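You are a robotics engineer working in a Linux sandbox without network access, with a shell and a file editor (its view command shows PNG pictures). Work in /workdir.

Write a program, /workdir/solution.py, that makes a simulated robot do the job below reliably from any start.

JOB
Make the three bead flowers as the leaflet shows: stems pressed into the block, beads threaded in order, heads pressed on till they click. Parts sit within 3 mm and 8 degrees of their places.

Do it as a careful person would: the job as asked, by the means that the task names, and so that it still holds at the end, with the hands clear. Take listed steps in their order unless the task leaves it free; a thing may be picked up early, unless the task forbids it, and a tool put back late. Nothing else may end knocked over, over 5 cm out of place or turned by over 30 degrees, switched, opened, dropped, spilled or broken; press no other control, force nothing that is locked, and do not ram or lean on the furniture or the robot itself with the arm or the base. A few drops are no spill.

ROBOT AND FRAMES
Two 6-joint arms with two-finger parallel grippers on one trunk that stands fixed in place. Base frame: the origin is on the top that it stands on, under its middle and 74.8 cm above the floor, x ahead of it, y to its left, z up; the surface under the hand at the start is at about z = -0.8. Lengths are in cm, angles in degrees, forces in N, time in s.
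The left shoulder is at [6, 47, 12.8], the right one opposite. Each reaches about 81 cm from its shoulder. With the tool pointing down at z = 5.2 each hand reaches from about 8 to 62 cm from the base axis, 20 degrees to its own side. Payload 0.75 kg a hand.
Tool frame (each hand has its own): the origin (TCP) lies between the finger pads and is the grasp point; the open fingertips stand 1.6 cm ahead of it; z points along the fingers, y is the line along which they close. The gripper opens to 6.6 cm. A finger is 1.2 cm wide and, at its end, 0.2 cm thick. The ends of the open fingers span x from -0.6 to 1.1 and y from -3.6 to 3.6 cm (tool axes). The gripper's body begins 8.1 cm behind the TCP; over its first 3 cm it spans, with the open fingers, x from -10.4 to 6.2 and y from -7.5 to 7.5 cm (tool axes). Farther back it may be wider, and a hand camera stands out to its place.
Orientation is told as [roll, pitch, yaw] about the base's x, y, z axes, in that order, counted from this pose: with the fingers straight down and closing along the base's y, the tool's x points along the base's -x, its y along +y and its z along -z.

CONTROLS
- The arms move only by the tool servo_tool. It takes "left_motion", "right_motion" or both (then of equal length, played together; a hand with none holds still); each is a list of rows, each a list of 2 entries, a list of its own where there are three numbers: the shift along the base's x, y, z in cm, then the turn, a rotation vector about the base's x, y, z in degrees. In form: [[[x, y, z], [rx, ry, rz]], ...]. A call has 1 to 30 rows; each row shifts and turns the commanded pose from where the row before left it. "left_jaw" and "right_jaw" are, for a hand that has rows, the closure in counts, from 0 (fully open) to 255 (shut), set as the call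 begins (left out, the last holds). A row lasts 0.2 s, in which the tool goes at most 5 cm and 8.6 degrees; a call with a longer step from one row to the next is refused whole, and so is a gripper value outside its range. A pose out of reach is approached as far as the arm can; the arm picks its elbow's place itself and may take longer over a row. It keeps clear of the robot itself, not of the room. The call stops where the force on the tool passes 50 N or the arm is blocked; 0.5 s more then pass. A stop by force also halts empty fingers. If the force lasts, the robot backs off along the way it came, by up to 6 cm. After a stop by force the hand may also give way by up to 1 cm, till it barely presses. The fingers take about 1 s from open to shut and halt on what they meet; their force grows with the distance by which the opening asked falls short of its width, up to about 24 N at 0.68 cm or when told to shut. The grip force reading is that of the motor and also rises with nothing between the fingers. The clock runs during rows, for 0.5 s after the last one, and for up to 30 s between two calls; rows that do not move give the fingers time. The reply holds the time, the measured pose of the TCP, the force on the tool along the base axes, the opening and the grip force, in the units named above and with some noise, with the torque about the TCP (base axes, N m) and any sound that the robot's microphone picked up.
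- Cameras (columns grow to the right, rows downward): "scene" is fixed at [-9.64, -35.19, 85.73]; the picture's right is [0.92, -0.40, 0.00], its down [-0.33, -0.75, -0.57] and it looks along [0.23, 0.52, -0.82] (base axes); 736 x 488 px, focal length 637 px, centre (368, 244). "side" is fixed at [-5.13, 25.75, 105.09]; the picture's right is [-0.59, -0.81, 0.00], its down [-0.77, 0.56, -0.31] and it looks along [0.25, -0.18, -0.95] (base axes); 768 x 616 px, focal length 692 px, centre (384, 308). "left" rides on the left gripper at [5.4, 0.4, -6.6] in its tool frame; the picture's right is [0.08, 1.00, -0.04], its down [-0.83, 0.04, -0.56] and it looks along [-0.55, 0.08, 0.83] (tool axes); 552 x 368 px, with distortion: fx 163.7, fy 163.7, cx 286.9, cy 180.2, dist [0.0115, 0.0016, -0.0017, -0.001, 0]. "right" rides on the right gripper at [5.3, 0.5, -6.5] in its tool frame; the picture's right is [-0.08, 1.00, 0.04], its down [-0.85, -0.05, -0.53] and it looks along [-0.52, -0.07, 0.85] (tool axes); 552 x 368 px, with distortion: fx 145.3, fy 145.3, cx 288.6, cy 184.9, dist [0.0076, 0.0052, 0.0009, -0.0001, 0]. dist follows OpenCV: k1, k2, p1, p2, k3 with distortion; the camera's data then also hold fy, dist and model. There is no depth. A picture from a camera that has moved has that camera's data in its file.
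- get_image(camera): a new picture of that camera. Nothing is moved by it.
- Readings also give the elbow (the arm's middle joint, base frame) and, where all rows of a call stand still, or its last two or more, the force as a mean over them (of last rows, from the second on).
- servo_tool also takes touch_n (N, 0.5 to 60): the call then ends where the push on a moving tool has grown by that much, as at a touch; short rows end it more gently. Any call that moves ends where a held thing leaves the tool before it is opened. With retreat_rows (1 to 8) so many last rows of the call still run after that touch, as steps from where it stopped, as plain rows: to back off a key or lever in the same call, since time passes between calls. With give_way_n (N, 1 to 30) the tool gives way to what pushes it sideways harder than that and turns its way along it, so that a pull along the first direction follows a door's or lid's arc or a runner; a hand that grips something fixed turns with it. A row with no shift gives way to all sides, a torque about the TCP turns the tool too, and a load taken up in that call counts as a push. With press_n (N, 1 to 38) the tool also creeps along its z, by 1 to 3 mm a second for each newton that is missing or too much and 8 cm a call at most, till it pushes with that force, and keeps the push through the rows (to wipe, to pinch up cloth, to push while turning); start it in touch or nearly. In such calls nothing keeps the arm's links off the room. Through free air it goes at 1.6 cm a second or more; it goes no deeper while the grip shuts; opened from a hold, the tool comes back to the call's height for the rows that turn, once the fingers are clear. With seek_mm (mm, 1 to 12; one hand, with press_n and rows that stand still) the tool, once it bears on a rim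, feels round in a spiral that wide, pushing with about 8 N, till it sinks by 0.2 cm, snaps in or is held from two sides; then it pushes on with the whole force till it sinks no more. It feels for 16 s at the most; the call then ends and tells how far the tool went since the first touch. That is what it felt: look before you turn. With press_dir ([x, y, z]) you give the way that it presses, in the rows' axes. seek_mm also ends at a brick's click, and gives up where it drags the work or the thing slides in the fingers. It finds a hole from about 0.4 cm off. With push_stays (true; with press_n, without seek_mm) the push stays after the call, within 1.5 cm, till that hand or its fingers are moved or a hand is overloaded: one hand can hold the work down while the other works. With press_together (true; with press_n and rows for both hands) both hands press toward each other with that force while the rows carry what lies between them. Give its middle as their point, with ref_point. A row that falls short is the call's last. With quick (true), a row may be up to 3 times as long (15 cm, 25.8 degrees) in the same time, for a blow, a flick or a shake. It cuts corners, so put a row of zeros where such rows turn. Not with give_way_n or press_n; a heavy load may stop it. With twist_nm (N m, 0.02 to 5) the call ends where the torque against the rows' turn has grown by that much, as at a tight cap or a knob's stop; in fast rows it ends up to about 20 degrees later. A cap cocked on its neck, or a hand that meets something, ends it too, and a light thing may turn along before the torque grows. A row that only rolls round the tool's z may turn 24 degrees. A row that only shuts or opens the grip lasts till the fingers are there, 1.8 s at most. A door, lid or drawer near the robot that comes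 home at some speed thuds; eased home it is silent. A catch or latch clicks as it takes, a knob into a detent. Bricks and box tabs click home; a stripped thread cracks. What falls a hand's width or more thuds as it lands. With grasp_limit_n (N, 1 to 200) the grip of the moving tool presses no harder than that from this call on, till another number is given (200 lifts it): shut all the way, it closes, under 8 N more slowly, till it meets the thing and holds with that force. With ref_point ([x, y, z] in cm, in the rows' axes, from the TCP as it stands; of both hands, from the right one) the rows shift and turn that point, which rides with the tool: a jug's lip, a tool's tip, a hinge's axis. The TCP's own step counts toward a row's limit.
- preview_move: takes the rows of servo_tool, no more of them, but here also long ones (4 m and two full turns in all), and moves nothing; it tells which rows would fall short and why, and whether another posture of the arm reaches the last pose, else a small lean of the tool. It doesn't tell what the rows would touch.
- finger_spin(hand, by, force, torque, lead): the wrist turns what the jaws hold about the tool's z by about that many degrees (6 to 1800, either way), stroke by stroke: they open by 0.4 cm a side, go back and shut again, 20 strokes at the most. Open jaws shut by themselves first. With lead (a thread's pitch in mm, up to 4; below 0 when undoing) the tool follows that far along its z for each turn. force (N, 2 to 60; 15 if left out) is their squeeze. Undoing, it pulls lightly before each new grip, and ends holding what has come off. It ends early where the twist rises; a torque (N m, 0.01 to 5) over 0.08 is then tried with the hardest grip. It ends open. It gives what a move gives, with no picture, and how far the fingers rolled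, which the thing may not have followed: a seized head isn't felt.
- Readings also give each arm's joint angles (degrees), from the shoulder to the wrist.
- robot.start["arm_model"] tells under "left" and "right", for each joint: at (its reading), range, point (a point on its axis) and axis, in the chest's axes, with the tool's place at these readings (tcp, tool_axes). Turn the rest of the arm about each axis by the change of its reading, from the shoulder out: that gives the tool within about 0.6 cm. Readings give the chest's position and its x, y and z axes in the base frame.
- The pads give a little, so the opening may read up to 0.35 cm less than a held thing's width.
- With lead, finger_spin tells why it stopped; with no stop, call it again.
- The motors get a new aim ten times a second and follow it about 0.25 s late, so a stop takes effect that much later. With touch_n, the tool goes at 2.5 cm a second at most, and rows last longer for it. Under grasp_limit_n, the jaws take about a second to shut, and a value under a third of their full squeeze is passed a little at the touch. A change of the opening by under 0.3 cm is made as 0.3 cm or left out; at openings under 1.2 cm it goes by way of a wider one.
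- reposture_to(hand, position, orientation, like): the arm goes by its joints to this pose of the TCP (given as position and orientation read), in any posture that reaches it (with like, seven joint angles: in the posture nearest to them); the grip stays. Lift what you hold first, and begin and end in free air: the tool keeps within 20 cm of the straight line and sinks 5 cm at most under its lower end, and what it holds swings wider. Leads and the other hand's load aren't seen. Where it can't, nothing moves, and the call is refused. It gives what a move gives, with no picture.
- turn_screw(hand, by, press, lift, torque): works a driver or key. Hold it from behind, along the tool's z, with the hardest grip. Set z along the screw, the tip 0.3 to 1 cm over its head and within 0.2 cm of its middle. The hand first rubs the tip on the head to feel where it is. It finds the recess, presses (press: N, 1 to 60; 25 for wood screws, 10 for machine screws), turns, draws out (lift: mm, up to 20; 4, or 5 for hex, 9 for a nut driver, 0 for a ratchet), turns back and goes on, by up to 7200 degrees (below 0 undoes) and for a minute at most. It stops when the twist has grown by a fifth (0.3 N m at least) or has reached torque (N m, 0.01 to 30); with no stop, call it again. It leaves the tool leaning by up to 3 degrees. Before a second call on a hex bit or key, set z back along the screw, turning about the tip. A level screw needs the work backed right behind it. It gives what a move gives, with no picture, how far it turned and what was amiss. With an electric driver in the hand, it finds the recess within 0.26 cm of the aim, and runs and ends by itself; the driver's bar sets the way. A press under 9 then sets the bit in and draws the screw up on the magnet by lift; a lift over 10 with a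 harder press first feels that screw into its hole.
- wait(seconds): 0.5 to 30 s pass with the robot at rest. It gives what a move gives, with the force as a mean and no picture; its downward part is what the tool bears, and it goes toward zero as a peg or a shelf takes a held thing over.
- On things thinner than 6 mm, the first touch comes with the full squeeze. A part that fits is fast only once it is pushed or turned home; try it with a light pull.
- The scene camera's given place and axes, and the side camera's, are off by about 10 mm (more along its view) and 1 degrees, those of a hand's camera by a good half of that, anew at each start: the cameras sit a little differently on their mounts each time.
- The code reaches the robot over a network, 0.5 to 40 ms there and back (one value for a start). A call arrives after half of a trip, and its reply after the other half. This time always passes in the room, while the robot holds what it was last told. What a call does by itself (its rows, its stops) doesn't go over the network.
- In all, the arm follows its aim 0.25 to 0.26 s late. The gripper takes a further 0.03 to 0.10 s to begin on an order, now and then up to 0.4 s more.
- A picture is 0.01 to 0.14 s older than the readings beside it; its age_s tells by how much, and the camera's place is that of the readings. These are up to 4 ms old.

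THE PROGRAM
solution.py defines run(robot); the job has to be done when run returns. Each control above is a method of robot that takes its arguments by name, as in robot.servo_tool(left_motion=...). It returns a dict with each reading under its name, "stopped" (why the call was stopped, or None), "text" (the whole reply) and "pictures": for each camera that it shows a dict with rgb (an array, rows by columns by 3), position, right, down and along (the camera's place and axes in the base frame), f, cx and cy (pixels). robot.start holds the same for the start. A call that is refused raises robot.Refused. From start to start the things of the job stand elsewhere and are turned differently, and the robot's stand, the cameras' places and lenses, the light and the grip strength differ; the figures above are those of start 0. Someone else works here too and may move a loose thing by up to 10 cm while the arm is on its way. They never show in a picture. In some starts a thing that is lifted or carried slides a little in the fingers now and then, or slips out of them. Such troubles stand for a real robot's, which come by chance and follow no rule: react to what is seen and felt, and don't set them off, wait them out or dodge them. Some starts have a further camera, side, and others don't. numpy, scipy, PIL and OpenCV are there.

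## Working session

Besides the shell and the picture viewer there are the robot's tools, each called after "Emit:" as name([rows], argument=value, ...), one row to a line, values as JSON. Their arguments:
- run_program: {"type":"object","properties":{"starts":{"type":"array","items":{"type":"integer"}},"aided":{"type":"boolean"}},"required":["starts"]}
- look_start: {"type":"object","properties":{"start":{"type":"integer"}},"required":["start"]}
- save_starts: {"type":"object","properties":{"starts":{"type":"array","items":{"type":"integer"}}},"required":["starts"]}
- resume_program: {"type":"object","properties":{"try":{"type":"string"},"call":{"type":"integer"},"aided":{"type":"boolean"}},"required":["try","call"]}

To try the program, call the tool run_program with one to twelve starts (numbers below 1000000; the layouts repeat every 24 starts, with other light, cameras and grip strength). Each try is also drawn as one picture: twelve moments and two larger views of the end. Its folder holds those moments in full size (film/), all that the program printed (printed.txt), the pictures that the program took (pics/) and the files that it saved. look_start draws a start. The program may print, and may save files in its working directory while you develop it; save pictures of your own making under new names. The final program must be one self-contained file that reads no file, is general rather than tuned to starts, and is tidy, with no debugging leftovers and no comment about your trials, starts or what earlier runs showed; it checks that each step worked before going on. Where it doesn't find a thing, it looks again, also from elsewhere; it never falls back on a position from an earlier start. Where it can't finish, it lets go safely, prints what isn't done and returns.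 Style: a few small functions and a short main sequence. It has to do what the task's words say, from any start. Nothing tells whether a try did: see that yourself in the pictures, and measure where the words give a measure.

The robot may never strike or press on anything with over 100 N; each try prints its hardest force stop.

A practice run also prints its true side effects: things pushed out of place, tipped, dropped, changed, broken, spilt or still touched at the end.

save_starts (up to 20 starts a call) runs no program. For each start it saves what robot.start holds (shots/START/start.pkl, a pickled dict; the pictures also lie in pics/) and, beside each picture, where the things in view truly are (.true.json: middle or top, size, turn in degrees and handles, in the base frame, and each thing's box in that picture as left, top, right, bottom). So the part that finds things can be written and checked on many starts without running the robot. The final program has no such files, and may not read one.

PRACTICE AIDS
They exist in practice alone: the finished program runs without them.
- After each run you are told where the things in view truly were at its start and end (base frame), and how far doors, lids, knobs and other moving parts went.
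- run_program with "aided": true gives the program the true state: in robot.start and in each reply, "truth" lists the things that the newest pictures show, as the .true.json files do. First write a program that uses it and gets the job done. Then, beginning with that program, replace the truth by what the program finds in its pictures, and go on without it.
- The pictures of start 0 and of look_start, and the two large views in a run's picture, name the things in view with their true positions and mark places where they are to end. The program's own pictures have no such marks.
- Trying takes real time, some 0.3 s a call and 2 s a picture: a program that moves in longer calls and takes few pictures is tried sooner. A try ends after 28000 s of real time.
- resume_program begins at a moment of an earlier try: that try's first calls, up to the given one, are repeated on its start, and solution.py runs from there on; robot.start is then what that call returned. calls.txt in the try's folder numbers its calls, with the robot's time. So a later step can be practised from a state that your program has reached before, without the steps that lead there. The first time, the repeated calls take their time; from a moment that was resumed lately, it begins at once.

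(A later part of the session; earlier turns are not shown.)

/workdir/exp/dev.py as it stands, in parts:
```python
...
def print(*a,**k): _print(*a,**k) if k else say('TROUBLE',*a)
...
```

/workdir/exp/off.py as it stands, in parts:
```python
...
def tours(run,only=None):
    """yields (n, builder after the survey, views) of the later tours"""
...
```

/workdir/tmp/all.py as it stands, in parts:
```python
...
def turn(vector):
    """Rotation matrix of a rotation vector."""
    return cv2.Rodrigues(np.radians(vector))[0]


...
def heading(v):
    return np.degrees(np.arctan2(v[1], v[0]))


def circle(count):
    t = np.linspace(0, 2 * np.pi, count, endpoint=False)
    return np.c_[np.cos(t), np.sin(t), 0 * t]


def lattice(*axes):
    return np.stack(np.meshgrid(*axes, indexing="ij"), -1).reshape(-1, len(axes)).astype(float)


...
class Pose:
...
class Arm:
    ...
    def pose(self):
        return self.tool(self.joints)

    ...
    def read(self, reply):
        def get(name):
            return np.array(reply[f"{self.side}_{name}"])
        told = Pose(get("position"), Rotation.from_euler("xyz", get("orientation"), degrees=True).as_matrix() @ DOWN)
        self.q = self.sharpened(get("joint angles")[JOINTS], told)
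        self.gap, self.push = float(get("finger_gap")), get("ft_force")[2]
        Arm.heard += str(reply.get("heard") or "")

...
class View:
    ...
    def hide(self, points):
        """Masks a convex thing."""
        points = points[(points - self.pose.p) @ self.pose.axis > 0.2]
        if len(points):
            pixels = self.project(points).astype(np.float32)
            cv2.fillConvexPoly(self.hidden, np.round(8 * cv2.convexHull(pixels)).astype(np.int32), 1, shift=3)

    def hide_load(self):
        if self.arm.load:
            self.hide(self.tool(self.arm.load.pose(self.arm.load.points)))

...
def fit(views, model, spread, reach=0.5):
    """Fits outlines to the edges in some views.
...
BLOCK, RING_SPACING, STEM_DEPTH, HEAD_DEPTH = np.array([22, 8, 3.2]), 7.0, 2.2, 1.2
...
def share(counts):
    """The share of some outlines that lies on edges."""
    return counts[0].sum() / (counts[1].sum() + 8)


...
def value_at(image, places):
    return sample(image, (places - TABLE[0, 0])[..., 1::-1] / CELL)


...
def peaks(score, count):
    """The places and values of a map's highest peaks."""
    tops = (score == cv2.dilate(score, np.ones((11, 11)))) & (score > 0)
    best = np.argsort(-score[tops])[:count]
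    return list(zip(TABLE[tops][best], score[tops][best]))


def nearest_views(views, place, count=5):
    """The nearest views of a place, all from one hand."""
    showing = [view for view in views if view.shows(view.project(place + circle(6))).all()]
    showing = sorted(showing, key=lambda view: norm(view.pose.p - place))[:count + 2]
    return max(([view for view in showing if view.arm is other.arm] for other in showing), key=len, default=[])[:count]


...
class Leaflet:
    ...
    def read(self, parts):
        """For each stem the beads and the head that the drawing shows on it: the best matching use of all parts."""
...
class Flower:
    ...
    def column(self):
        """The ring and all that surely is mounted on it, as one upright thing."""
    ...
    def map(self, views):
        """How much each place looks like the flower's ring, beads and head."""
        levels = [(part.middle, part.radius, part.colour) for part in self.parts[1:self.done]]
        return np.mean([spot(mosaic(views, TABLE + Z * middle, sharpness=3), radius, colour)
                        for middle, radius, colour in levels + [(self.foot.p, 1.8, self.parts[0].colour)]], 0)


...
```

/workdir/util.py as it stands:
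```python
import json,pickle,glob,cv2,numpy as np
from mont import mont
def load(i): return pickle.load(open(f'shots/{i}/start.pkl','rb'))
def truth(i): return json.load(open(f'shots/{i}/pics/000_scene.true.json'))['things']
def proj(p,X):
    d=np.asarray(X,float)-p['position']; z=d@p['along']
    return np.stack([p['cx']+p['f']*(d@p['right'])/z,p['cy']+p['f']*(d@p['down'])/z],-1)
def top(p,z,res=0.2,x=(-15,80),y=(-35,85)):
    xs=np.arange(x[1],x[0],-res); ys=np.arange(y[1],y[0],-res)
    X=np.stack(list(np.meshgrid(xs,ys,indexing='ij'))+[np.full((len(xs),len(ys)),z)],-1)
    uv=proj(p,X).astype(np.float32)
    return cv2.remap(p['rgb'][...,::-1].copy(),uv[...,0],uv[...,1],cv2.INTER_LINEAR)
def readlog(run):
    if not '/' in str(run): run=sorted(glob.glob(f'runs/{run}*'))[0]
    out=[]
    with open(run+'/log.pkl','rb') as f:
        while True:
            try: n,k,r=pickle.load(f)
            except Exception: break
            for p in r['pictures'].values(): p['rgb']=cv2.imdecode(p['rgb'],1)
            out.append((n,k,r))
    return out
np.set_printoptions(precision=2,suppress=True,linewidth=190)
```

View /workdir/tmp/a.png

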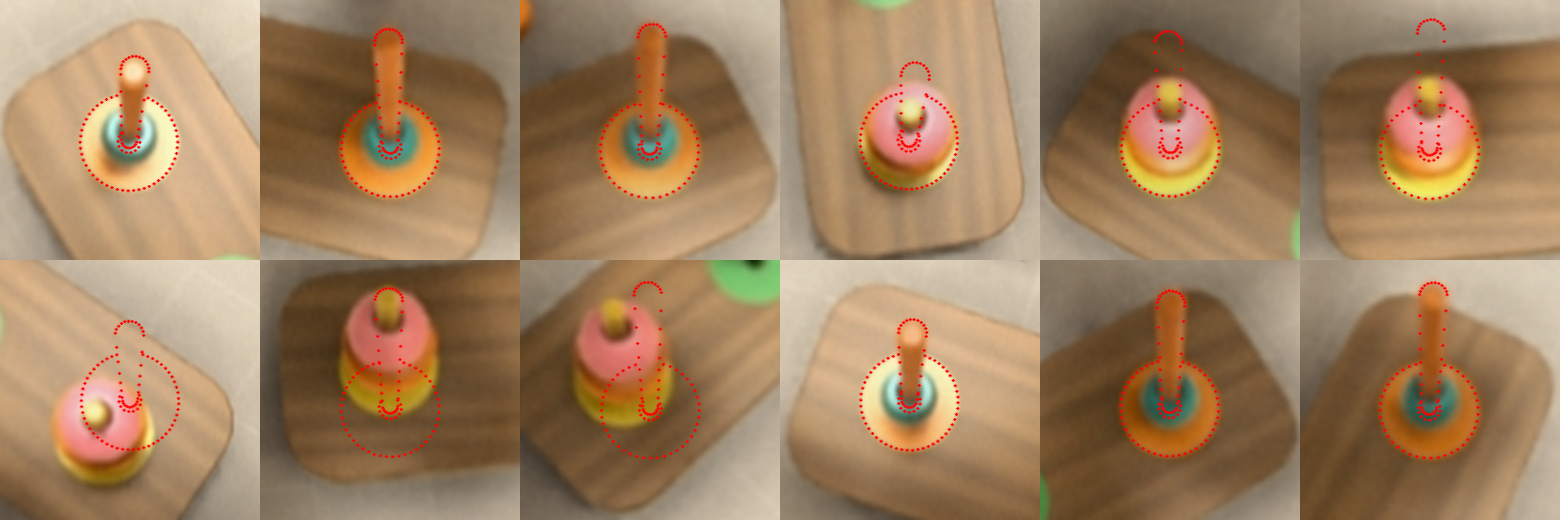

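```bash
cd /workdir && ls && ls src && wc -l src/* && cat src/f_scene.py
```

```text
__pycache__
exp
mk.sh
mkx.sh
mont.py
pics
rs.sh
runs
shots
solution.py
src
start0
tmp
util.py
a_arm.py
b_view.py
c_cal.py
d_parts.py
e_survey.py
f_scene.py
g_plan.py
h_act.py
i_main.py
  302 src/a_arm.py
  211 src/b_view.py
   79 src/c_cal.py
  159 src/d_parts.py
  135 src/e_survey.py
  332 src/f_scene.py
  298 src/g_plan.py
  235 src/h_act.py
  168 src/i_main.py
 1919 total


# ---------------------------------------------------------------- the scene

RACK = np.array([20.5, 6.5, 3.0])
USUAL_TABLE = -0.5
SURE, FAINT, GONE = 0.4, 0.25, 0.2   # shares of an outline that show when a thing is found, known again, or missed


@dataclass(eq=False)
class Flower:
    parts: list          # stem, beads, head
    scale: float
    foot: Pose           # the middle of its ring on the block
    done: int = 0        # how many of the parts are mounted
    firm: bool = True    # false till the last of them has clicked or, if it is a bead, has been seen in its place

    @property
    def last(self):
        return self.parts[self.done - 1]

    @property
    def to_do(self):
        return self.parts[self.done - (not self.firm):]

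    def seat(self, index):
        """How far above the ring the foot of one of its parts belongs."""
        return {"stem": -STEM_DEPTH * self.scale, "bead": sum(part.height for part in self.parts[1:index]),
                "head": self.parts[0].height - (STEM_DEPTH + HEAD_DEPTH) * self.scale}[self.parts[index].sort]

    @property
    def mouth(self):
        """How far above the ring the next part meets the flower."""
        return self.parts[0].height + self.seat(0) if self.done else 0.0

    @property
    def depth(self):
        """How far the hand takes the next part beyond the mouth. A bead slides the rest."""
        part, whole = self.parts[self.done], self.mouth - self.seat(self.done)
        return max(2.5, whole - 4.5) if part.sort == "bead" else whole

    def stand(self, foot):
        self.foot = foot
        for index, part in enumerate(self.parts[:self.done]):
            part.pose = foot * Pose(Z * self.seat(index), turn(Z * heading((foot.inv * part.pose).R[:, 0])))

    def add(self, pose, firm):
        self.parts[self.done].pose, self.done, self.firm = pose, self.done + 1, firm
        self.stand(self.foot)

    def confirm(self, pose):
        self.last.pose, self.firm = pose, True
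        self.stand(self.foot)

    def undo(self):
        self.last.pose, self.done, self.firm = None, self.done - 1, True

    def column(self):
        """The ring and all that surely is mounted on it, as one upright thing."""
        stem, count = self.parts[0], len(self.parts) - len(self.to_do)
        pieces = ring(stem.colour, self.scale)
        for part in self.parts[1:count][-2:]:
            pieces += [Piece((self.foot.inv * part.pose)(p.points), p.colour) for p in part.pieces if p.faces is None]
        if 0 < count < len(self.parts):
            pieces.append(rod(stem.colour, stem.radius, sum(part.height for part in self.parts[1:count]), self.mouth))
        upright = Pose(self.foot.p, swing(self.foot.axis, Z) @ self.foot.R)
        return Part("flower", stem.colour, pieces, self.mouth, pose=upright)

    def map(self, views):
        """How much each place looks like the flower's ring, beads and head."""
        levels = [(part.middle, part.radius, part.colour) for part in self.parts[1:self.done]]
        return np.mean([spot(mosaic(views, TABLE + Z * middle, sharpness=3), radius, colour)
                        for middle, radius, colour in levels + [(self.foot.p, 1.8, self.parts[0].colour)]], 0)


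def find_block(views, flowers, stretch):
    """The pose of the block's top, with x from the first ring to the last, and its size relative to the flowers'."""
    first, second, third = (flower.map(views) + 0.02 for flower in flowers)
    spacing, columns = RING_SPACING * flowers[0].scale, [flower.column().pieces for flower in flowers]
    guesses = []
    for place, score in peaks(second, 30):
        scores = score * value_at(first, place - spacing * circle(120)) * value_at(third, place + spacing * circle(120))
        guesses.append((scores.max(), Pose(place + Z * flowers[1].foot.p, turn(Z * 3.0 * scores.argmax()))))

    def model(x):
        top = Pose(guess.p + x[:3], turn(Z * x[3]) @ guess.R * (1 + x[4]))
        return [(top * Pose(X * spacing * (i - 1)), piece) for i, pieces in enumerate(columns) for piece in pieces]
    for _, guess in sorted(guesses, key=lambda item: -item[0])[:5]:
        x, counts = fit(nearest_views(views, guess.p, 8), model, [1, 1, 0.6, 5, stretch], 1.0)
        say("   block", share(counts))  #DEV
        if share(counts) > FAINT:
            return Pose(guess.p + x[:3], turn(Z * x[3]) @ guess.R), 1 + x[4]
    raise Failed("the block was not found")


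class Scene:
    """What is known of the things on the table."""

    def __init__(self, views, points):
        self.leaflet = Leaflet(views, points)
        orders, foot = self.leaflet.read(kit()), Pose(Z * (USUAL_TABLE + BLOCK[2]))
        self.block, self.scale = find_block(views, [Flower(parts, 1, foot) for parts in orders], 0.06)
        self.table = self.block.p[2] - BLOCK[2] * self.scale
        self.flowers = [Flower([part.scaled(self.scale) for part in parts], self.scale, self.block) for parts in orders]
        self.rack = self.first_views = None
        self.survey(views)
        self.first_views, self.homes = views, [part.middle for part in self.parts if part.pose]
        self.walls = self.find_walls(views)
        self.clutter = self.find_clutter(mosaic(views, TABLE + Z * (self.table + 1.5)))

    @property
    def parts(self):
        return [part for flower in self.flowers for part in flower.parts]

    @property
    def loose(self):
        return [part for flower in self.flowers for part in flower.parts[flower.done:]]

    @property
    def to_do(self):
        """The parts that are still to be mounted, in the order of the leaflet's steps, low flowers first."""
        flowers = sorted(self.flowers, key=lambda flower: flower.parts[0].height)
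        parts = [part for flower in flowers for part in flower.to_do]
        return sorted(parts, key=lambda part: ("stem", "bead", "head").index(part.sort))

    @property
    def stands(self):
        half = BLOCK * self.scale / 2
        return [Solid(self.block + -half * Z, half, 2)] + ([self.rack] if self.rack else [])

    def flower_of(self, part):
        return next(flower for flower in self.flowers if part in flower.parts)

    def solids(self, but=None):
        return [part.solid for part in self.parts if part.pose is not None and part is not but]

    def neighbours(self, part):
        """The loose beads and heads close to a part, the nearest first."""
        gaps = {other: part.solid.distance(other.middle) - other.radius
                for other in self.loose if other.pose and other.sort != "stem" and other is not part}
        return [other for other in sorted(gaps, key=gaps.get) if gaps[other] < 3]

    def ground(self, places):
        """The places on the table, the block or the rack under some points."""
        height = np.full(places.shape[:-1], self.table)
        for stand in self.stands:
            height[stand.distance(flat(places) + stand.pose.p * Z) < 0] = stand.pose.p[2] + stand.half[2]
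        return flat(places) + height[..., None] * Z

    def survey(self, views, held=None):
        """Finds the block and all loose parts in views from above, first where they were and then anywhere."""
        for view in views:
            view.hide_load()
            for sheet in self.leaflet.sheets:
                view.hide(sheet.pose(lattice(np.linspace(-1, 1, 9), np.linspace(-0.7, 1, 9), [1]) * sheet.half))
        self.block = find_block(views, self.flowers, 0.001)[0]
        for index, flower in enumerate(self.flowers):
            flower.stand(self.block * Pose(X * RING_SPACING * self.scale * (index - 1)))
        for part in self.loose:
            pose, shown = match(views, [part]) if part.pose else (None, 0)
            part.pose = pose if shown > SURE else None
        for part in sorted(self.loose, key=faintness):
            if part.pose is None and part is not held:
                guesses = self.stem_guesses if part.sort == "stem" else self.guesses
                part.pose = self.choose(views, guesses(part, views))
        self.rack = self.find_rack() or self.rack
        if not self.rack:
            raise Failed("the stems were not found")

    def stem_guesses(self, stem, views):
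        """A stem stands in the rack, unless it leans out of its hole in the block or fell."""
        yield [([stem.at(Pose(flat(place) + Z * (self.table + 0.6)))], score)
               for place, score in self.likely(standing_map, views, stem, self.table)]
        if self.rack:
            yield [leaning_guess(views, stem, self.flower_of(stem).foot.p)]
            yield [(replace(stem, waist=stem.height / 2).resting(place, stem.leans), score)
                   for place, score in self.likely(lying_map, views, stem, self.ground(TABLE))]

    def guesses(self, part, views):
        """A bead or a head is on the table in its usual way, unless it fell."""
        for level, usual in itertools.product((self.table, self.block.p[2]), (True, False)):
            leans, odds = (part.leans[:1], 1.75) if usual else (part.leans, 1)
            yield [(part.resting(place, leans), odds * score)
                   for place, score in self.likely(part_map, views, part, level, usual) if abs(place[2] - level) < 1]

    def likely(self, chart, views, *what):
        """The highest free peaks of a map. What stood beside the kit at the first look counts for less."""
        off_robot = (TABLE[..., 0] > -4) & away([0 * Z], 6) & away([view.arm.shoulder for view in views], 11)
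        now = chart(views, *what) * off_robot
        if self.first_views:
            before = cv2.dilate(chart(self.first_views, *what), np.ones((5, 5)))
            now -= 0.7 * np.minimum(now, before) * away(self.homes, 2.5)
        places = [(self.ground(place), score) for place, score in peaks(now, 50)]
        return [(place, score) for place, score in places if self.is_free(place + Z)][:12]

    def is_free(self, point):
        return all(solid.distance(point) > 0.3 for solid in self.solids() + self.leaflet.sheets)

    def choose(self, views, rounds):
        """Tries a part's outline at the peaks of its maps till one fits well; gives the pose where both agree best."""
        best, chosen, clear = 0.07, None, False
        for candidates in rounds:
            for guesses, score in candidates:
                pose, shown = match(views, guesses) if 0.7 * score > best else (None, 0)
                if shown > 0.3: say("  ", guesses[0], pose.p, angle(pose.axis, Z), shown, float(score))  #DEV
                if shown > SURE and shown**3 * score > best and self.is_free(guesses[0].at(pose).middle):
                    best, chosen, clear = shown**3 * score, pose, shown > 0.6
            if clear and best > 0.15:
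                break
        return chosen

    def find_rack(self):
        """The rack, while all three stems stand in it."""
        feet = [part.pose(Z) for part in self.loose if part.sort == "stem" and part.pose and part.upright]
        if len(feet) < len(STEMS):
            return None
        a, b = max(itertools.combinations(feet, 2), key=lambda pair: norm(pair[0] - pair[1]))
        half = RACK * self.scale / 2
        return Solid(Pose(flat(a + b) / 2 + Z * (self.table + half[2]), turn(Z * heading(b - a))), half)

    def find_wall(self, views, yaw):
        """The wall in some direction, at the wooden table's edge beyond all things, and how clearly that edge shows."""
        frame = Pose(flat(self.leaflet.pose.p) + Z * self.table, turn(Z * yaw))
        things = np.array([thing.pose.p for thing in self.stands + self.solids()])
        places = grid(frame.inv(things)[:, 0].max(initial=15) + np.array([-0.5, 19]), (-40, 45))
        wood = likeness(mosaic(views, frame(places)), "wood")
        drop = np.percentile(wood[:-4] - wood[4:], range(40, 91, 5), axis=1).mean(0)
        edge = places[2 + np.argmax(drop) if drop.max() > 0.03 else -1, 0, 0]
        return Solid(frame * Pose(X * (edge + 20.3)), np.array([20, 200, 200])), drop.max()

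    def find_walls(self, views):
        """The walls to the left of the leaflet and behind it."""
        left = surest(self.find_wall(views, heading(-self.leaflet.pose.R[:, 0]) + off) for off in range(-5, 6))[0]
        return [self.find_wall(views, heading(left.pose.R[:, 0]) - 90)[0], left]

    def find_clutter(self, image):
        """Low posts on the coloured things that are no part of the kit."""
        usual = cv2.medianBlur(image.astype(np.uint8), 45).astype(np.float32)
        coloured = norm((logs(image) - logs(usual)) @ CHROMA_AXES) > 0.17
        places = TABLE[::6, ::6][coloured[::6, ::6]] + Z * (self.table + 1.1)
        for thing in self.stands + self.leaflet.sheets + self.solids():
            places = places[thing.distance(places) > 1.5]
        return [Solid(Pose(place), np.array([1.3, 1.3, 1.1]), 1.3) for place in places]


def faintness(part):
    """Large parts are the easiest to tell, white beads the hardest."""
    return -part.height if part.sort != "bead" else part.colour == "white"


def match(views, guesses):
    """The best fitting pose of a part, from some guesses at one place, and how certain it is."""
    def attempt(guess, reach):
        found, sure = locate(views, guess, reach)
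        hovering = abs(part.at(found).base - part.base)[2]
        return found, sure - 0.3 * max(hovering - 0.9, 0)

    part = guesses[0]
    views = nearest_views(views, part.pose(Z * min(part.height, 7)))
    pose, shown = surest(attempt(guess, 0.9) for guess in guesses)
    for count, change in enumerate(RANDOM.normal(0, [0.4, 0.4, 0.6, 0, 0, 15], (12, 6))):
        if 0.2 < shown < 0.7:
            start = pose if count % 2 else pose + (part.middle - part.at(pose).middle)
            pose, shown = surest([(pose, shown), attempt(part.at(nudged(start, change, part.waist * Z)), 0.7)])
    return pose, shown


def thin_lines(stem, views):
    """Pictures that keep only thin lines of a stem's colour."""
    lines = [cv2.morphologyEx(likeness(view.colours, stem.pieces[0].colour), cv2.MORPH_TOPHAT, np.ones((13, 13)))
             for view in views]
    return [cv2.merge([cv2.dilate(line, np.ones((3, 3)))] * 2) for line in lines]


def standing_map(views, stem, table):
    """How much each place looks like a stem that stands in the rack."""
    lines = thin_lines(stem, views)
    layers = [mosaic(views, TABLE + Z * (table + height), sharpness=1, images=lines)[..., 0]
              for height in np.linspace(RACK[2] + 0.6, stem.height, 4)]
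    return np.mean(np.sqrt(layers), 0) ** 2


def leaning_guess(views, stem, mouth):
    """The likeliest way in which a stem is wedged in a hole, the shallower the more it leans, and its score."""
    ways = lattice(range(0, 360, 4), range(6, 66, 2))
    poses = [Pose(mouth, turn(Z * yaw) @ turn(Y * lean)) * Pose(-Z * 13 / lean) for yaw, lean in ways]
    places = np.array([pose(lattice([0], [0], np.linspace(4, stem.height, 8))) for pose in poses])
    scores = np.sqrt(mosaic(views, places, sharpness=1, images=thin_lines(stem, views))[..., 0]).mean(1) ** 2
    return [stem.at(poses[scores.argmax()])], scores.max()


def lying_map(views, stem, ground):
    """How much each place looks like the middle of a stem that lies on the ground."""
    layer = np.sqrt(mosaic(views, ground + Z * stem.radius, images=thin_lines(stem, views))[..., 0])
    spots = circle(72)[:36, None] * np.linspace(-0.48, 0.48, 11)[:, None] * stem.height
    return np.max([np.mean([value_at(layer, TABLE + offset) for offset in line], 0) for line in spots], 0) ** 2


@functools.lru_cache(32)
def top_view(views, height):
    return mosaic(views, TABLE + Z * height, sharpness=4)


def part_map(views, part, level, usual):
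    """How much each place at a level looks like a bead or a head to a hand that came near it."""
    maps = []
    for arm in {view.arm for view in views}:
        own = tuple(view for view in views if view.arm is arm)
        side, top = (top_view(own, level + min((1.1, 2.0, 2.6), key=lambda layer: abs(layer - height)))
                     for height in (min(part.waist, 2), part.height))
        nearness = np.clip(1.8 - np.min([norm(flat(TABLE - view.pose.p)) for view in own], 0) / 35, 0, 1)
        maps.append(nearness * (upright_look(part, side, top) if usual and not part.leans[0] else any_look(part, side)))
    return np.max(maps, 0)


def any_look(part, side):
    if part.colour != "white":
        return spot(side, (1.2 if part.sides > 4 else 0.95) * part.radius, part.colour)
    if part.sort == "head":
        return np.tanh(2 * np.maximum(spot(side, 0.9, "yellow"), spot(side, 0.9, "green")))
    light = logs(side).mean(2)
    bright = around(light, 0, 0.8 * part.radius) - around(light, part.radius, part.radius + 0.6)
    return np.tanh(5 * abs(bright)) * around(likeness(side, "white"), 0, 0.8 * part.radius)


def upright_look(part, side, top):
    if part.sort == "head":
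        return np.tanh(6 * spot(top, 0.8, "yellow")) * around(likeness(top, part.colour), 1.2, 1.9)
    if part.colour == "white":
        return hole(top) * around(likeness(top, "white") * top.mean(2) / 255, 0.5, 1.0)
    body = any_look(part, side)
    return (cv2.dilate(body, np.ones((5, 5))) + 0.2) * hole(top) + 0.2 * body
```

```bash
cd /workdir && cat exp/off.py && cat tmp/s.py && cat mk.sh && cat tmp/ed.py
```

```text
import sys,time,re;sys.path.insert(0,'.')
from util import *
import os
def say(*a): print(*[('%.2f'%x if isinstance(x,float) else x) for x in a])
open('tmp/all.py','w').write(''.join(open(f).read() for f in sorted(glob.glob('src/*.py'))))
exec(compile(open('tmp/all.py').read(),'tmp/all.py','exec'))
def tourviews(run,n=21):
    L=readlog(run);n=21 if int(re.findall(r'\d{3}_',run)[0][:3])<33 else 24
    class Rb: start=L[0][2]
    A={s:Arm(Rb,s) for s in('left','right')};V=[]
    for name,k,r in L[1:]:
        if name=='get_image':
            V.append(View(r['pictures'][k['camera']],A[k['camera']]))
            if len(V)==n: break
        else:
            for a in A.values(): a.read(r)
    return list(A.values()),V,truth(int(run.split('start')[1])%24)
def caltour(run,n=21):
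    f='tmp/cal_%s.pkl'%run.split('/')[-1]
    A,V,T=tourviews(run,n)
    if not os.path.exists(f):
        M=Matches(V);calibrate(A,M);pickle.dump(([(a.offsets,a.mount.p,a.mount.R,a.balance) for a in A],M.points()),open(f,'wb'))
    c,P=pickle.load(open(f,'rb'))
    for a,(o,p,R,b) in zip(A,c): a.offsets,a.mount,a.balance=o,Pose(p,R),b
    for v in V: v.follow_arm()
    return A,V,T,P
def facing(v,c,half=3.5,size=350,items=(),grid=False,up=Z):
    """virtual crop looking straight at c"""
    c=np.array(c,float);d=unit(c-v.pose.p);r=unit(np.cross(d,up+.01*X));u=np.cross(r,d);t=np.linspace(-half,half,size)
    im=cv2.remap(v.rgb[...,::-1].copy(),v.project(c+t[None,:,None]*r-t[:,None,None]*u).astype(np.float32),None,cv2.INTER_CUBIC);k=(size-1)/2/half
    if grid:
        for a,b in lattice(*[np.arange(-int(half),half)]*2): cv2.circle(im,(int((a+half)*k+.5),int((b+half)*k+.5)),2 if a==b==0 else 1,(255,0,0),-1)
    for i,pts,px,_ in trace(v,items):
        pose=items[i][0]
        for p,ok in zip(pose(pts)-v.pose.p,v.shows(px)):
            p=p*norm(c-v.pose.p)/(p@d);cv2.circle(im,(int((p@r+half)*k*8),int((half-p@u)*k*8)),7,(0,0,255) if ok else (255,0,0),-1,16,3)
    return im
def plot(S,V,h=1.5):
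    im=mosaic(V,TABLE+Z*(S.table+h)).astype(np.uint8);im=np.ascontiguousarray(im[...,::-1])
    def poly(pts,c): cv2.polylines(im,[cv2.convexHull(np.round((pts-TABLE[0,0])[:,1::-1]/CELL).astype(np.int32))],True,c)
    for s in S.stands+S.leaflet.sheets+S.walls: poly(s.points,(0,0,255))
    for s in S.clutter: poly(s.pose.p[None]+.1*circle(4),(0,0,0))
    for p in S.parts:
        if p.pose is not None: poly(p.middle+1.4*(p.pose(p.points)-p.middle),(255,0,0))
    return im[::-1,::-1]
NAMES=[None,'green bead','orange bead','pink bead','purple bead','green bead','yellow bead','orange bead','white bead','teal bead','pink bead','purple bead','green bead','yellow stem','blue head','green stem']
def check(S,T):
    E=[min([p.pose(Z*p.height/2)-t['centre'] for p in S.parts if str(p)==n and p.pose is not None] or [np.ones(3)*99],key=norm) for n,t in list(zip(NAMES,T))[1:]];m=np.median(E,0)
    return 'shift',m,'table %.2f scale %.3f'%(S.table-T[0]['foot_top_z'][0],S.scale*22/T[0]['size'][0]),[(n,e-m) for n,e in zip(NAMES[1:],E) if norm(e-m)>.55],'missing',[str(p) for p in S.parts if p.pose is None]
import zlib
def notes(run):
    """yields (call number, what, args, reply) of a run"""
    if '/' not in run: run=sorted(glob.glob(f'runs/{run}*'))[0]
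    L=[]
    with open(run+'/log.pkl','rb') as f:
        while True:
            try: L.append(pickle.load(f))
            except Exception: break
    A={}
    def back(o):
        if isinstance(o,tuple) and len(o)==2 and o[0]=='View':
            n,k,r=L[o[1]];a=A[k['camera']];a.read(next(x[2] for x in L[o[1]::-1] if 'left_position' in x[2]))
            p=r['pictures'][k['camera']];v=View(dict(p,rgb=cv2.imdecode(p['rgb'],1)),a);v.n=o[1];return v
        if isinstance(o,tuple) and len(o)==2 and isinstance(o[1],dict):
            x=object.__new__(globals()[o[0]]);vars(x).update(back(o[1]));return modern(x)
        if isinstance(o,dict): return {k:back(v) for k,v in o.items()}
        if isinstance(o,list): return [back(v) for v in o]
        return o
    with open(run+'/notes.pkl','rb') as f:
        while True:
            try: n,what,z=pickle.load(f)
            except Exception: break
            get=lambda z=z:back(pickle.loads(zlib.decompress(z)))
            if what=='scene': A.update({a.side:a for a in get()[0].arms})
            yield n,what,get,L
def shown(v,p,c=None,half=3.5,size=300): return facing(v,p.middle if c is None else c,half,size,[(p.pose,x) for x in p.pieces])
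def tours(run,only=None):
    """yields (n, builder after the survey, views) of the later tours"""
    last=None
    for n,w,get,L in notes(run):
        if w=='scene' and last and (only is None or n in only):
            B=get()[0];A={a.side:a for a in B.arms};V=[]
            for i in range(last+1,n+1):
                nm,k,r=L[i]
                if nm=='get_image':
                    p=r['pictures'][k['camera']];V.append(View(dict(p,rgb=cv2.imdecode(p['rgb'],1)),A[k['camera']]))
                elif 'left_position' in r: [a.read(r) for a in A.values()]
            yield n,B,V
        last=n or 1
def between(run,lo,hi):
    """the builder as last noted before call lo, and the views of calls lo..hi"""
    for n,w,get,L in notes(run):
        if n>lo: break
        if w in('scene','move'): g=get
    B=g()[0];A={a.side:a for a in B.arms};V=[]
    for nm,k,r in L[lo:hi+1]:
        if nm=='get_image':
            if k['camera'] in A: p=r['pictures'][k['camera']];V.append(View(dict(p,rgb=cv2.imdecode(p['rgb'],1)),A[k['camera']]))
        elif 'left_position' in r: [a.read(r) for a in A.values()]
    return B,V,L
def fresh(p):
    """a noted part with today's model"""
    k=next(x for x in KIT if str(x)==str(p));k=k.scaled(p.waist/k.waist).at(p.pose);vars(p).update(vars(k));return p
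def modern(x):
    if isinstance(x,Part) and x.sort!='flower': fresh(x)
    if isinstance(x,Scene) and isinstance(x.rack,list): x.rack=x.rack[0]
    if isinstance(x,Scene): x.first_views=None
    return x
KIT=kit()
def firsts(run,S):
    if '/' not in run: run=sorted(glob.glob(f'runs/{run}*'))[0]
    V=caltour(run)[1];S.homes=[p.middle for p in next(g for n,w,g,L in notes(run) if w=='scene')()[0].scene.parts if p.pose]
    for view in V:
        for sheet in S.leaflet.sheets: view.hide(sheet.pose(lattice(np.linspace(-1, 1, 9), np.linspace(-0.7, 1, 9), [1]) * sheet.half))
    return V
exec(open('exp/off.py').read())
from multiprocessing import Pool
if sys.argv[-1]!='v': say=lambda *a:None
def one(run):
    A,V,T,P=caltour(run);t=time.time()
    try: S=Scene(V,P)
    except Failed as e: return print(run,e)
    c=check(S,T);bad=[(n,e.round(1).tolist()) for n,e in c[3] if norm(e)>1]
    ly=[str(p) for p in S.parts if p.pose and p.upright==(p.colour=='red')]
    print(run[-3:],*([bad,c[5],ly] if bad or c[5] or ly else []),end=' | ',flush=True);S.first_views=None;pickle.dump(S,open('tmp/scene_%s.pkl'%run[5:],'wb'))
with Pool(2) as P: P.map(one,sorted(sum([glob.glob('runs/'+a+'*') for a in sys.argv[1:] if a!='v'],[])),1)
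#!/bin/bash
# mk.sh [extra files]: development build; mk.sh final: clean build
if [ "$1" = final ]; then cat src/*.py | grep -v '#DEV' > solution.py; else cat src/*.py exp/notes.py "$@" exp/dev.py > solution.py; fi
def sub(f,a,b,n=1):
    f='src/'+[x for x in __import__('os').listdir('src') if x.startswith(f)][0] if '/' not in f else f
    s=open(f).read();assert s.count(a)==n,(f,a[:60],s.count(a));open(f,'w').write(s.replace(a,b))
def span(f,a,b,new):
    """replace from a up to (not including) b; b None = end"""
    f='src/'+[x for x in __import__('os').listdir('src') if x.startswith(f)][0] if '/' not in f else f
    s=open(f).read();assert s.count(a)==1,(f,a,s.count(a));i=s.index(a);j=s.index(b,i+1) if b else len(s);open(f,'w').write(s[:i]+new+s[j:])
```

```bash
cd /workdir && export OMP_NUM_THREADS=1 OPENBLAS_NUM_THREADS=1 && cat > tmp/fb.py <<'E'
exec(open('exp/off.py').read())
def all_block(views, flowers, stretch):
    first, second, third = (flower.map(views) + 0.02 for flower in flowers)
    spacing, columns = RING_SPACING * flowers[0].scale, [flower.column().pieces for flower in flowers]
    guesses = []
    for place, score in peaks(second, 30):
        scores = score * value_at(first, place - spacing * circle(120)) * value_at(third, place + spacing * circle(120))
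        guesses.append((scores.max(), Pose(place + Z * flowers[1].foot.p, turn(Z * 3.0 * scores.argmax()))))
    def model(x):
        top = Pose(guess.p + x[:3], turn(Z * x[3]) @ guess.R * (1 + x[4]))
        return [(top * Pose(X * spacing * (i - 1)), piece) for i, pieces in enumerate(columns) for piece in pieces]
    for s, g in sorted(guesses, key=lambda item: -item[0])[:4]:
        out=[]
        for f in (0,180):
            guess=g*Pose(0*Z,turn(Z*f))
            x, counts = fit(nearest_views(views, guess.p, 8), model, [1, 1, 0.6, 5, stretch], 1.0)
            out+=[(guess.p+x[:3]).round(1),round(heading(guess.R[:,0])+x[3]),'share %.2f'%share(counts)]
        print('    %.4f'%s,*out)
for run in sys.argv[1:]:
    for n,B,V in tours(run):
        if len(V)<10: continue
        S=B.scene
        for view in V:
            view.hide_load()
            for sheet in S.leaflet.sheets: view.hide(sheet.pose(lattice(np.linspace(-1, 1, 9), np.linspace(-0.7, 1, 9), [1]) * sheet.half))
        print(run,n,len(V),S.block.p.round(1),round(heading(S.block.R[:,0])),[f.done for f in S.flowers])
        all_block(V,S.flowers,.001)
E
time python tmp/fb.py 052_start304 052_start308 051_start308
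```

```text
052_start304 274 24 [32.7 27.3  2.3] -92 [1, 0, 0]
    0.1746 [32.7 27.3  2.3] -92 share 0.88 [32.7 27.3  2.3] 88 share 0.80
    0.0038 [22.5 22.9  2.4] 15 share 0.13 [22.5 22.9  2.4] -166 share 0.11
    0.0024 [21.4 42.6  2.5] -113 share 0.12 [21.2 42.7  2.2] 69 share 0.10
    0.0010 [29.2  5.1  1.4] -48 share 0.14 [29.2  5.1  1.3] 132 share 0.13
052_start304 622 22 [32.6 27.5  2.3] 87 [4, 1, 2]
    0.0294 [32.6 27.5  2.3] -93 share 0.78 [32.6 27.5  2.3] 87 share 0.59
    0.0026 [22.6 22.6  1.9] 163 share 0.13 [22.7 22.6  1.9] -18 share 0.15
    0.0007 [-8.1 23.   2.3] 89 share 0.09 [-8.1 22.9  2. ] -89 share 0.08
    0.0006 [21.6 43.1  2.1] -112 share 0.08 [22.2 42.9  2.5] 67 share 0.09
052_start304 682 24 [32.6 27.5  2.3] 97 [4, 1, 2]
    0.0381 [32.6 27.5  2.3] -93 share 0.77 [32.6 27.5  2.2] 87 share 0.57
    0.0025 [22.2 22.2  1.9] 163 share 0.13 [22.5 22.2  2.3] -17 share 0.13
    0.0008 [21.6 42.6  2.8] -116 share 0.09 [21.5 42.7  2.5] 67 share 0.09
    0.0006 [29.2  4.9  2.2] 134 share 0.06 [29.2  4.6  2. ] -45 share 0.08
052_start304 740 23 [32.6 27.5  2.3] -92 [4, 1, 2]
    0.0489 [32.6 27.5  2.3] -93 share 0.75 [32.6 27.5  2.3] 87 share 0.57
    0.0021 [22.7 22.3  1.8] 159 share 0.13 [22.6 22.3  1.5] -24 share 0.15
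    0.0007 [28.8  4.6  1.6] 134 share 0.08 [29.   5.2  1.8] -42 share 0.11
    0.0007 [21.8 42.7  1.8] -109 share 0.09 [21.5 43.4  2. ] 65 share 0.11
052_start304 805 23 [32.6 27.5  2.3] -93 [4, 1, 2]
    0.0300 [32.6 27.5  2.3] -93 share 0.81 [32.6 27.5  2.3] 87 share 0.57
    0.0018 [22.6 22.5  1.6] -20 share 0.14 [22.5 22.4  1.1] 162 share 0.15
    0.0008 [22.5 42.1  2.6] 74 share 0.08 [22.  42.5  2.2] -106 share 0.07
    0.0006 [28.8  4.2  2. ] 131 share 0.11 [28.9  4.2  1.9] -50 share 0.12
052_start308 204 24 [37.9  8.   2.4] -88 [1, 0, 0]
    0.4468 [37.9  8.   2.4] -88 share 0.95 [37.9  8.1  2.4] 92 share 0.88
    0.0146 [30.  47.   1.9] 109 share 0.19 [30.  47.1  2. ] -71 share 0.19
    0.0013 [34.9 24.8  1.4] -177 share 0.20 [34.9 24.8  1.3] 3 share 0.18
    0.0006 [21.9  2.6  1.4] 120 share 0.18 [21.9  2.6  1.4] -60 share 0.16
052_start308 564 23 [38.   8.   2.3] -89 [4, 1, 2]
    0.1316 [38.   8.   2.3] -89 share 0.81 [38.   8.   2.3] 91 share 0.62
    0.0009 [34.2 25.   1.7] -2 share 0.15 [35.  25.   1.7] 174 share 0.17
    0.0004 [22.2  2.7  1.9] 122 share 0.13 [22.2  2.8  2. ] -57 share 0.13
    0.0003 [26.1 28.8  1.9] 127 share 0.07 [26.2 28.8  1.6] -56 share 0.07
051_start308 469 24 [37.9  8.   2.1] -89 [4, 1, 2]
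    0.1628 [37.9  8.   2.1] -89 share 0.87 [37.9  8.   2.1] 91 share 0.60
    0.0011 [34.  25.3  1.7] 177 share 0.13 [34.1 25.3  1.2] -3 share 0.13
    0.0004 [21.6  3.1  2.1] 120 share 0.11 [21.6  3.   2.1] -60 share 0.12
    0.0003 [26.4 28.5  1.8] 121 share 0.05 [26.5 28.3  1.8] -62 share 0.05
051_start308 704 24 [37.9  8.   2. ] -89 [4, 1, 5]
    0.0427 [37.9  8.   2. ] -89 share 0.72 [37.9  8.   2. ] 91 share 0.41
    0.0008 [34.8 25.   1.4] 176 share 0.14 [34.4 25.   2. ] -6 share 0.13
    0.0006 [46.4 -2.1  2. ] 140 share 0.04 [46.3 -2.1  2.1] -43 share 0.04
    0.0003 [26.6 28.3  1.6] -84 share 0.06 [26.6 28.3  1.5] 99 share 0.07
051_start308 757 24 [37.9  8.   2.1] -89 [4, 1, 5]
    0.0270 [37.9  8.   2.1] -89 share 0.70 [37.9  8.   2.1] 91 share 0.42
    0.0007 [34.8 24.9  1.1] 179 share 0.16 [34.7 25.1  1.8] -4 share 0.13
    0.0003 [45.9 -3.4  2.1] 141 share 0.07 [45.6 -3.4  2.3] -38 share 0.07
    0.0002 [25.8 28.9  1.5] -90 share 0.06 [25.8 28.9  1.6] 92 share 0.07
051_start308 808 23 [37.9  8.   2.1] -89 [4, 1, 5]
    0.0494 [37.9  8.   2.1] -89 share 0.72 [37.9  8.   2.1] 91 share 0.41
    0.0007 [34.4 24.7  1.7] 175 share 0.10 [34.  25.   1.5] -5 share 0.12
    0.0006 [40.  -5.5  2.4] 107 share 0.22 [40.1 -5.7  2.3] -72 share 0.11
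    0.0003 [46.2 -3.4  1.9] 141 share 0.06 [45.9 -3.3  2.2] -37 share 0.05
051_start308 861 24 [37.9  8.   2.1] -89 [4, 1, 5]
    0.0277 [37.9  8.   2.1] -89 share 0.69 [37.9  8.   2.1] 91 share 0.44
    0.0011 [44.5 -2.2  2.3] 152 share 0.10 [45.3 -2.6  2.2] -25 share 0.06
    0.0009 [34.3 24.9  1.6] 174 share 0.12 [34.8 25.   1.9] -3 share 0.11
    0.0003 [26.5 28.5  1.8] -91 share 0.05 [26.5 28.5  1.7] 88 share 0.06
051_start308 912 23 [37.9  8.   2.1] -89 [4, 1, 5]
    0.0382 [37.9  8.   2.1] -89 share 0.73 [37.9  8.   2.1] 91 share 0.41
    0.0010 [34.  25.4  1.8] 177 share 0.12 [34.1 25.4  1.5] -2 share 0.11
    0.0005 [44.7  3.6  2.5] -162 share 0.33 [44.7  3.8  2.1] 21 share 0.15
    0.0003 [25.6 28.2  2.5] -91 share 0.05 [25.4 28.1  1.9] 92 share 0.06
051_start308 963 23 [37.8  8.   2.2] -89 [4, 1, 5]
    0.0392 [37.8  8.   2.2] -89 share 0.68 [37.8  8.   2.2] 91 share 0.39
    0.0012 [34.2 25.1  1.8] 175 share 0.12 [34.1 25.1  1.6] 0 share 0.11
    0.0004 [39.7 -5.6  2.3] 104 share 0.23 [40.4 -5.6  2. ] -71 share 0.11
    0.0002 [26.4 28.   2.3] -90 share 0.05 [26.  28.4  3. ] 90 share 0.05
real	1m9.020s
user	1m9.616s
sys	0m1.588s
```

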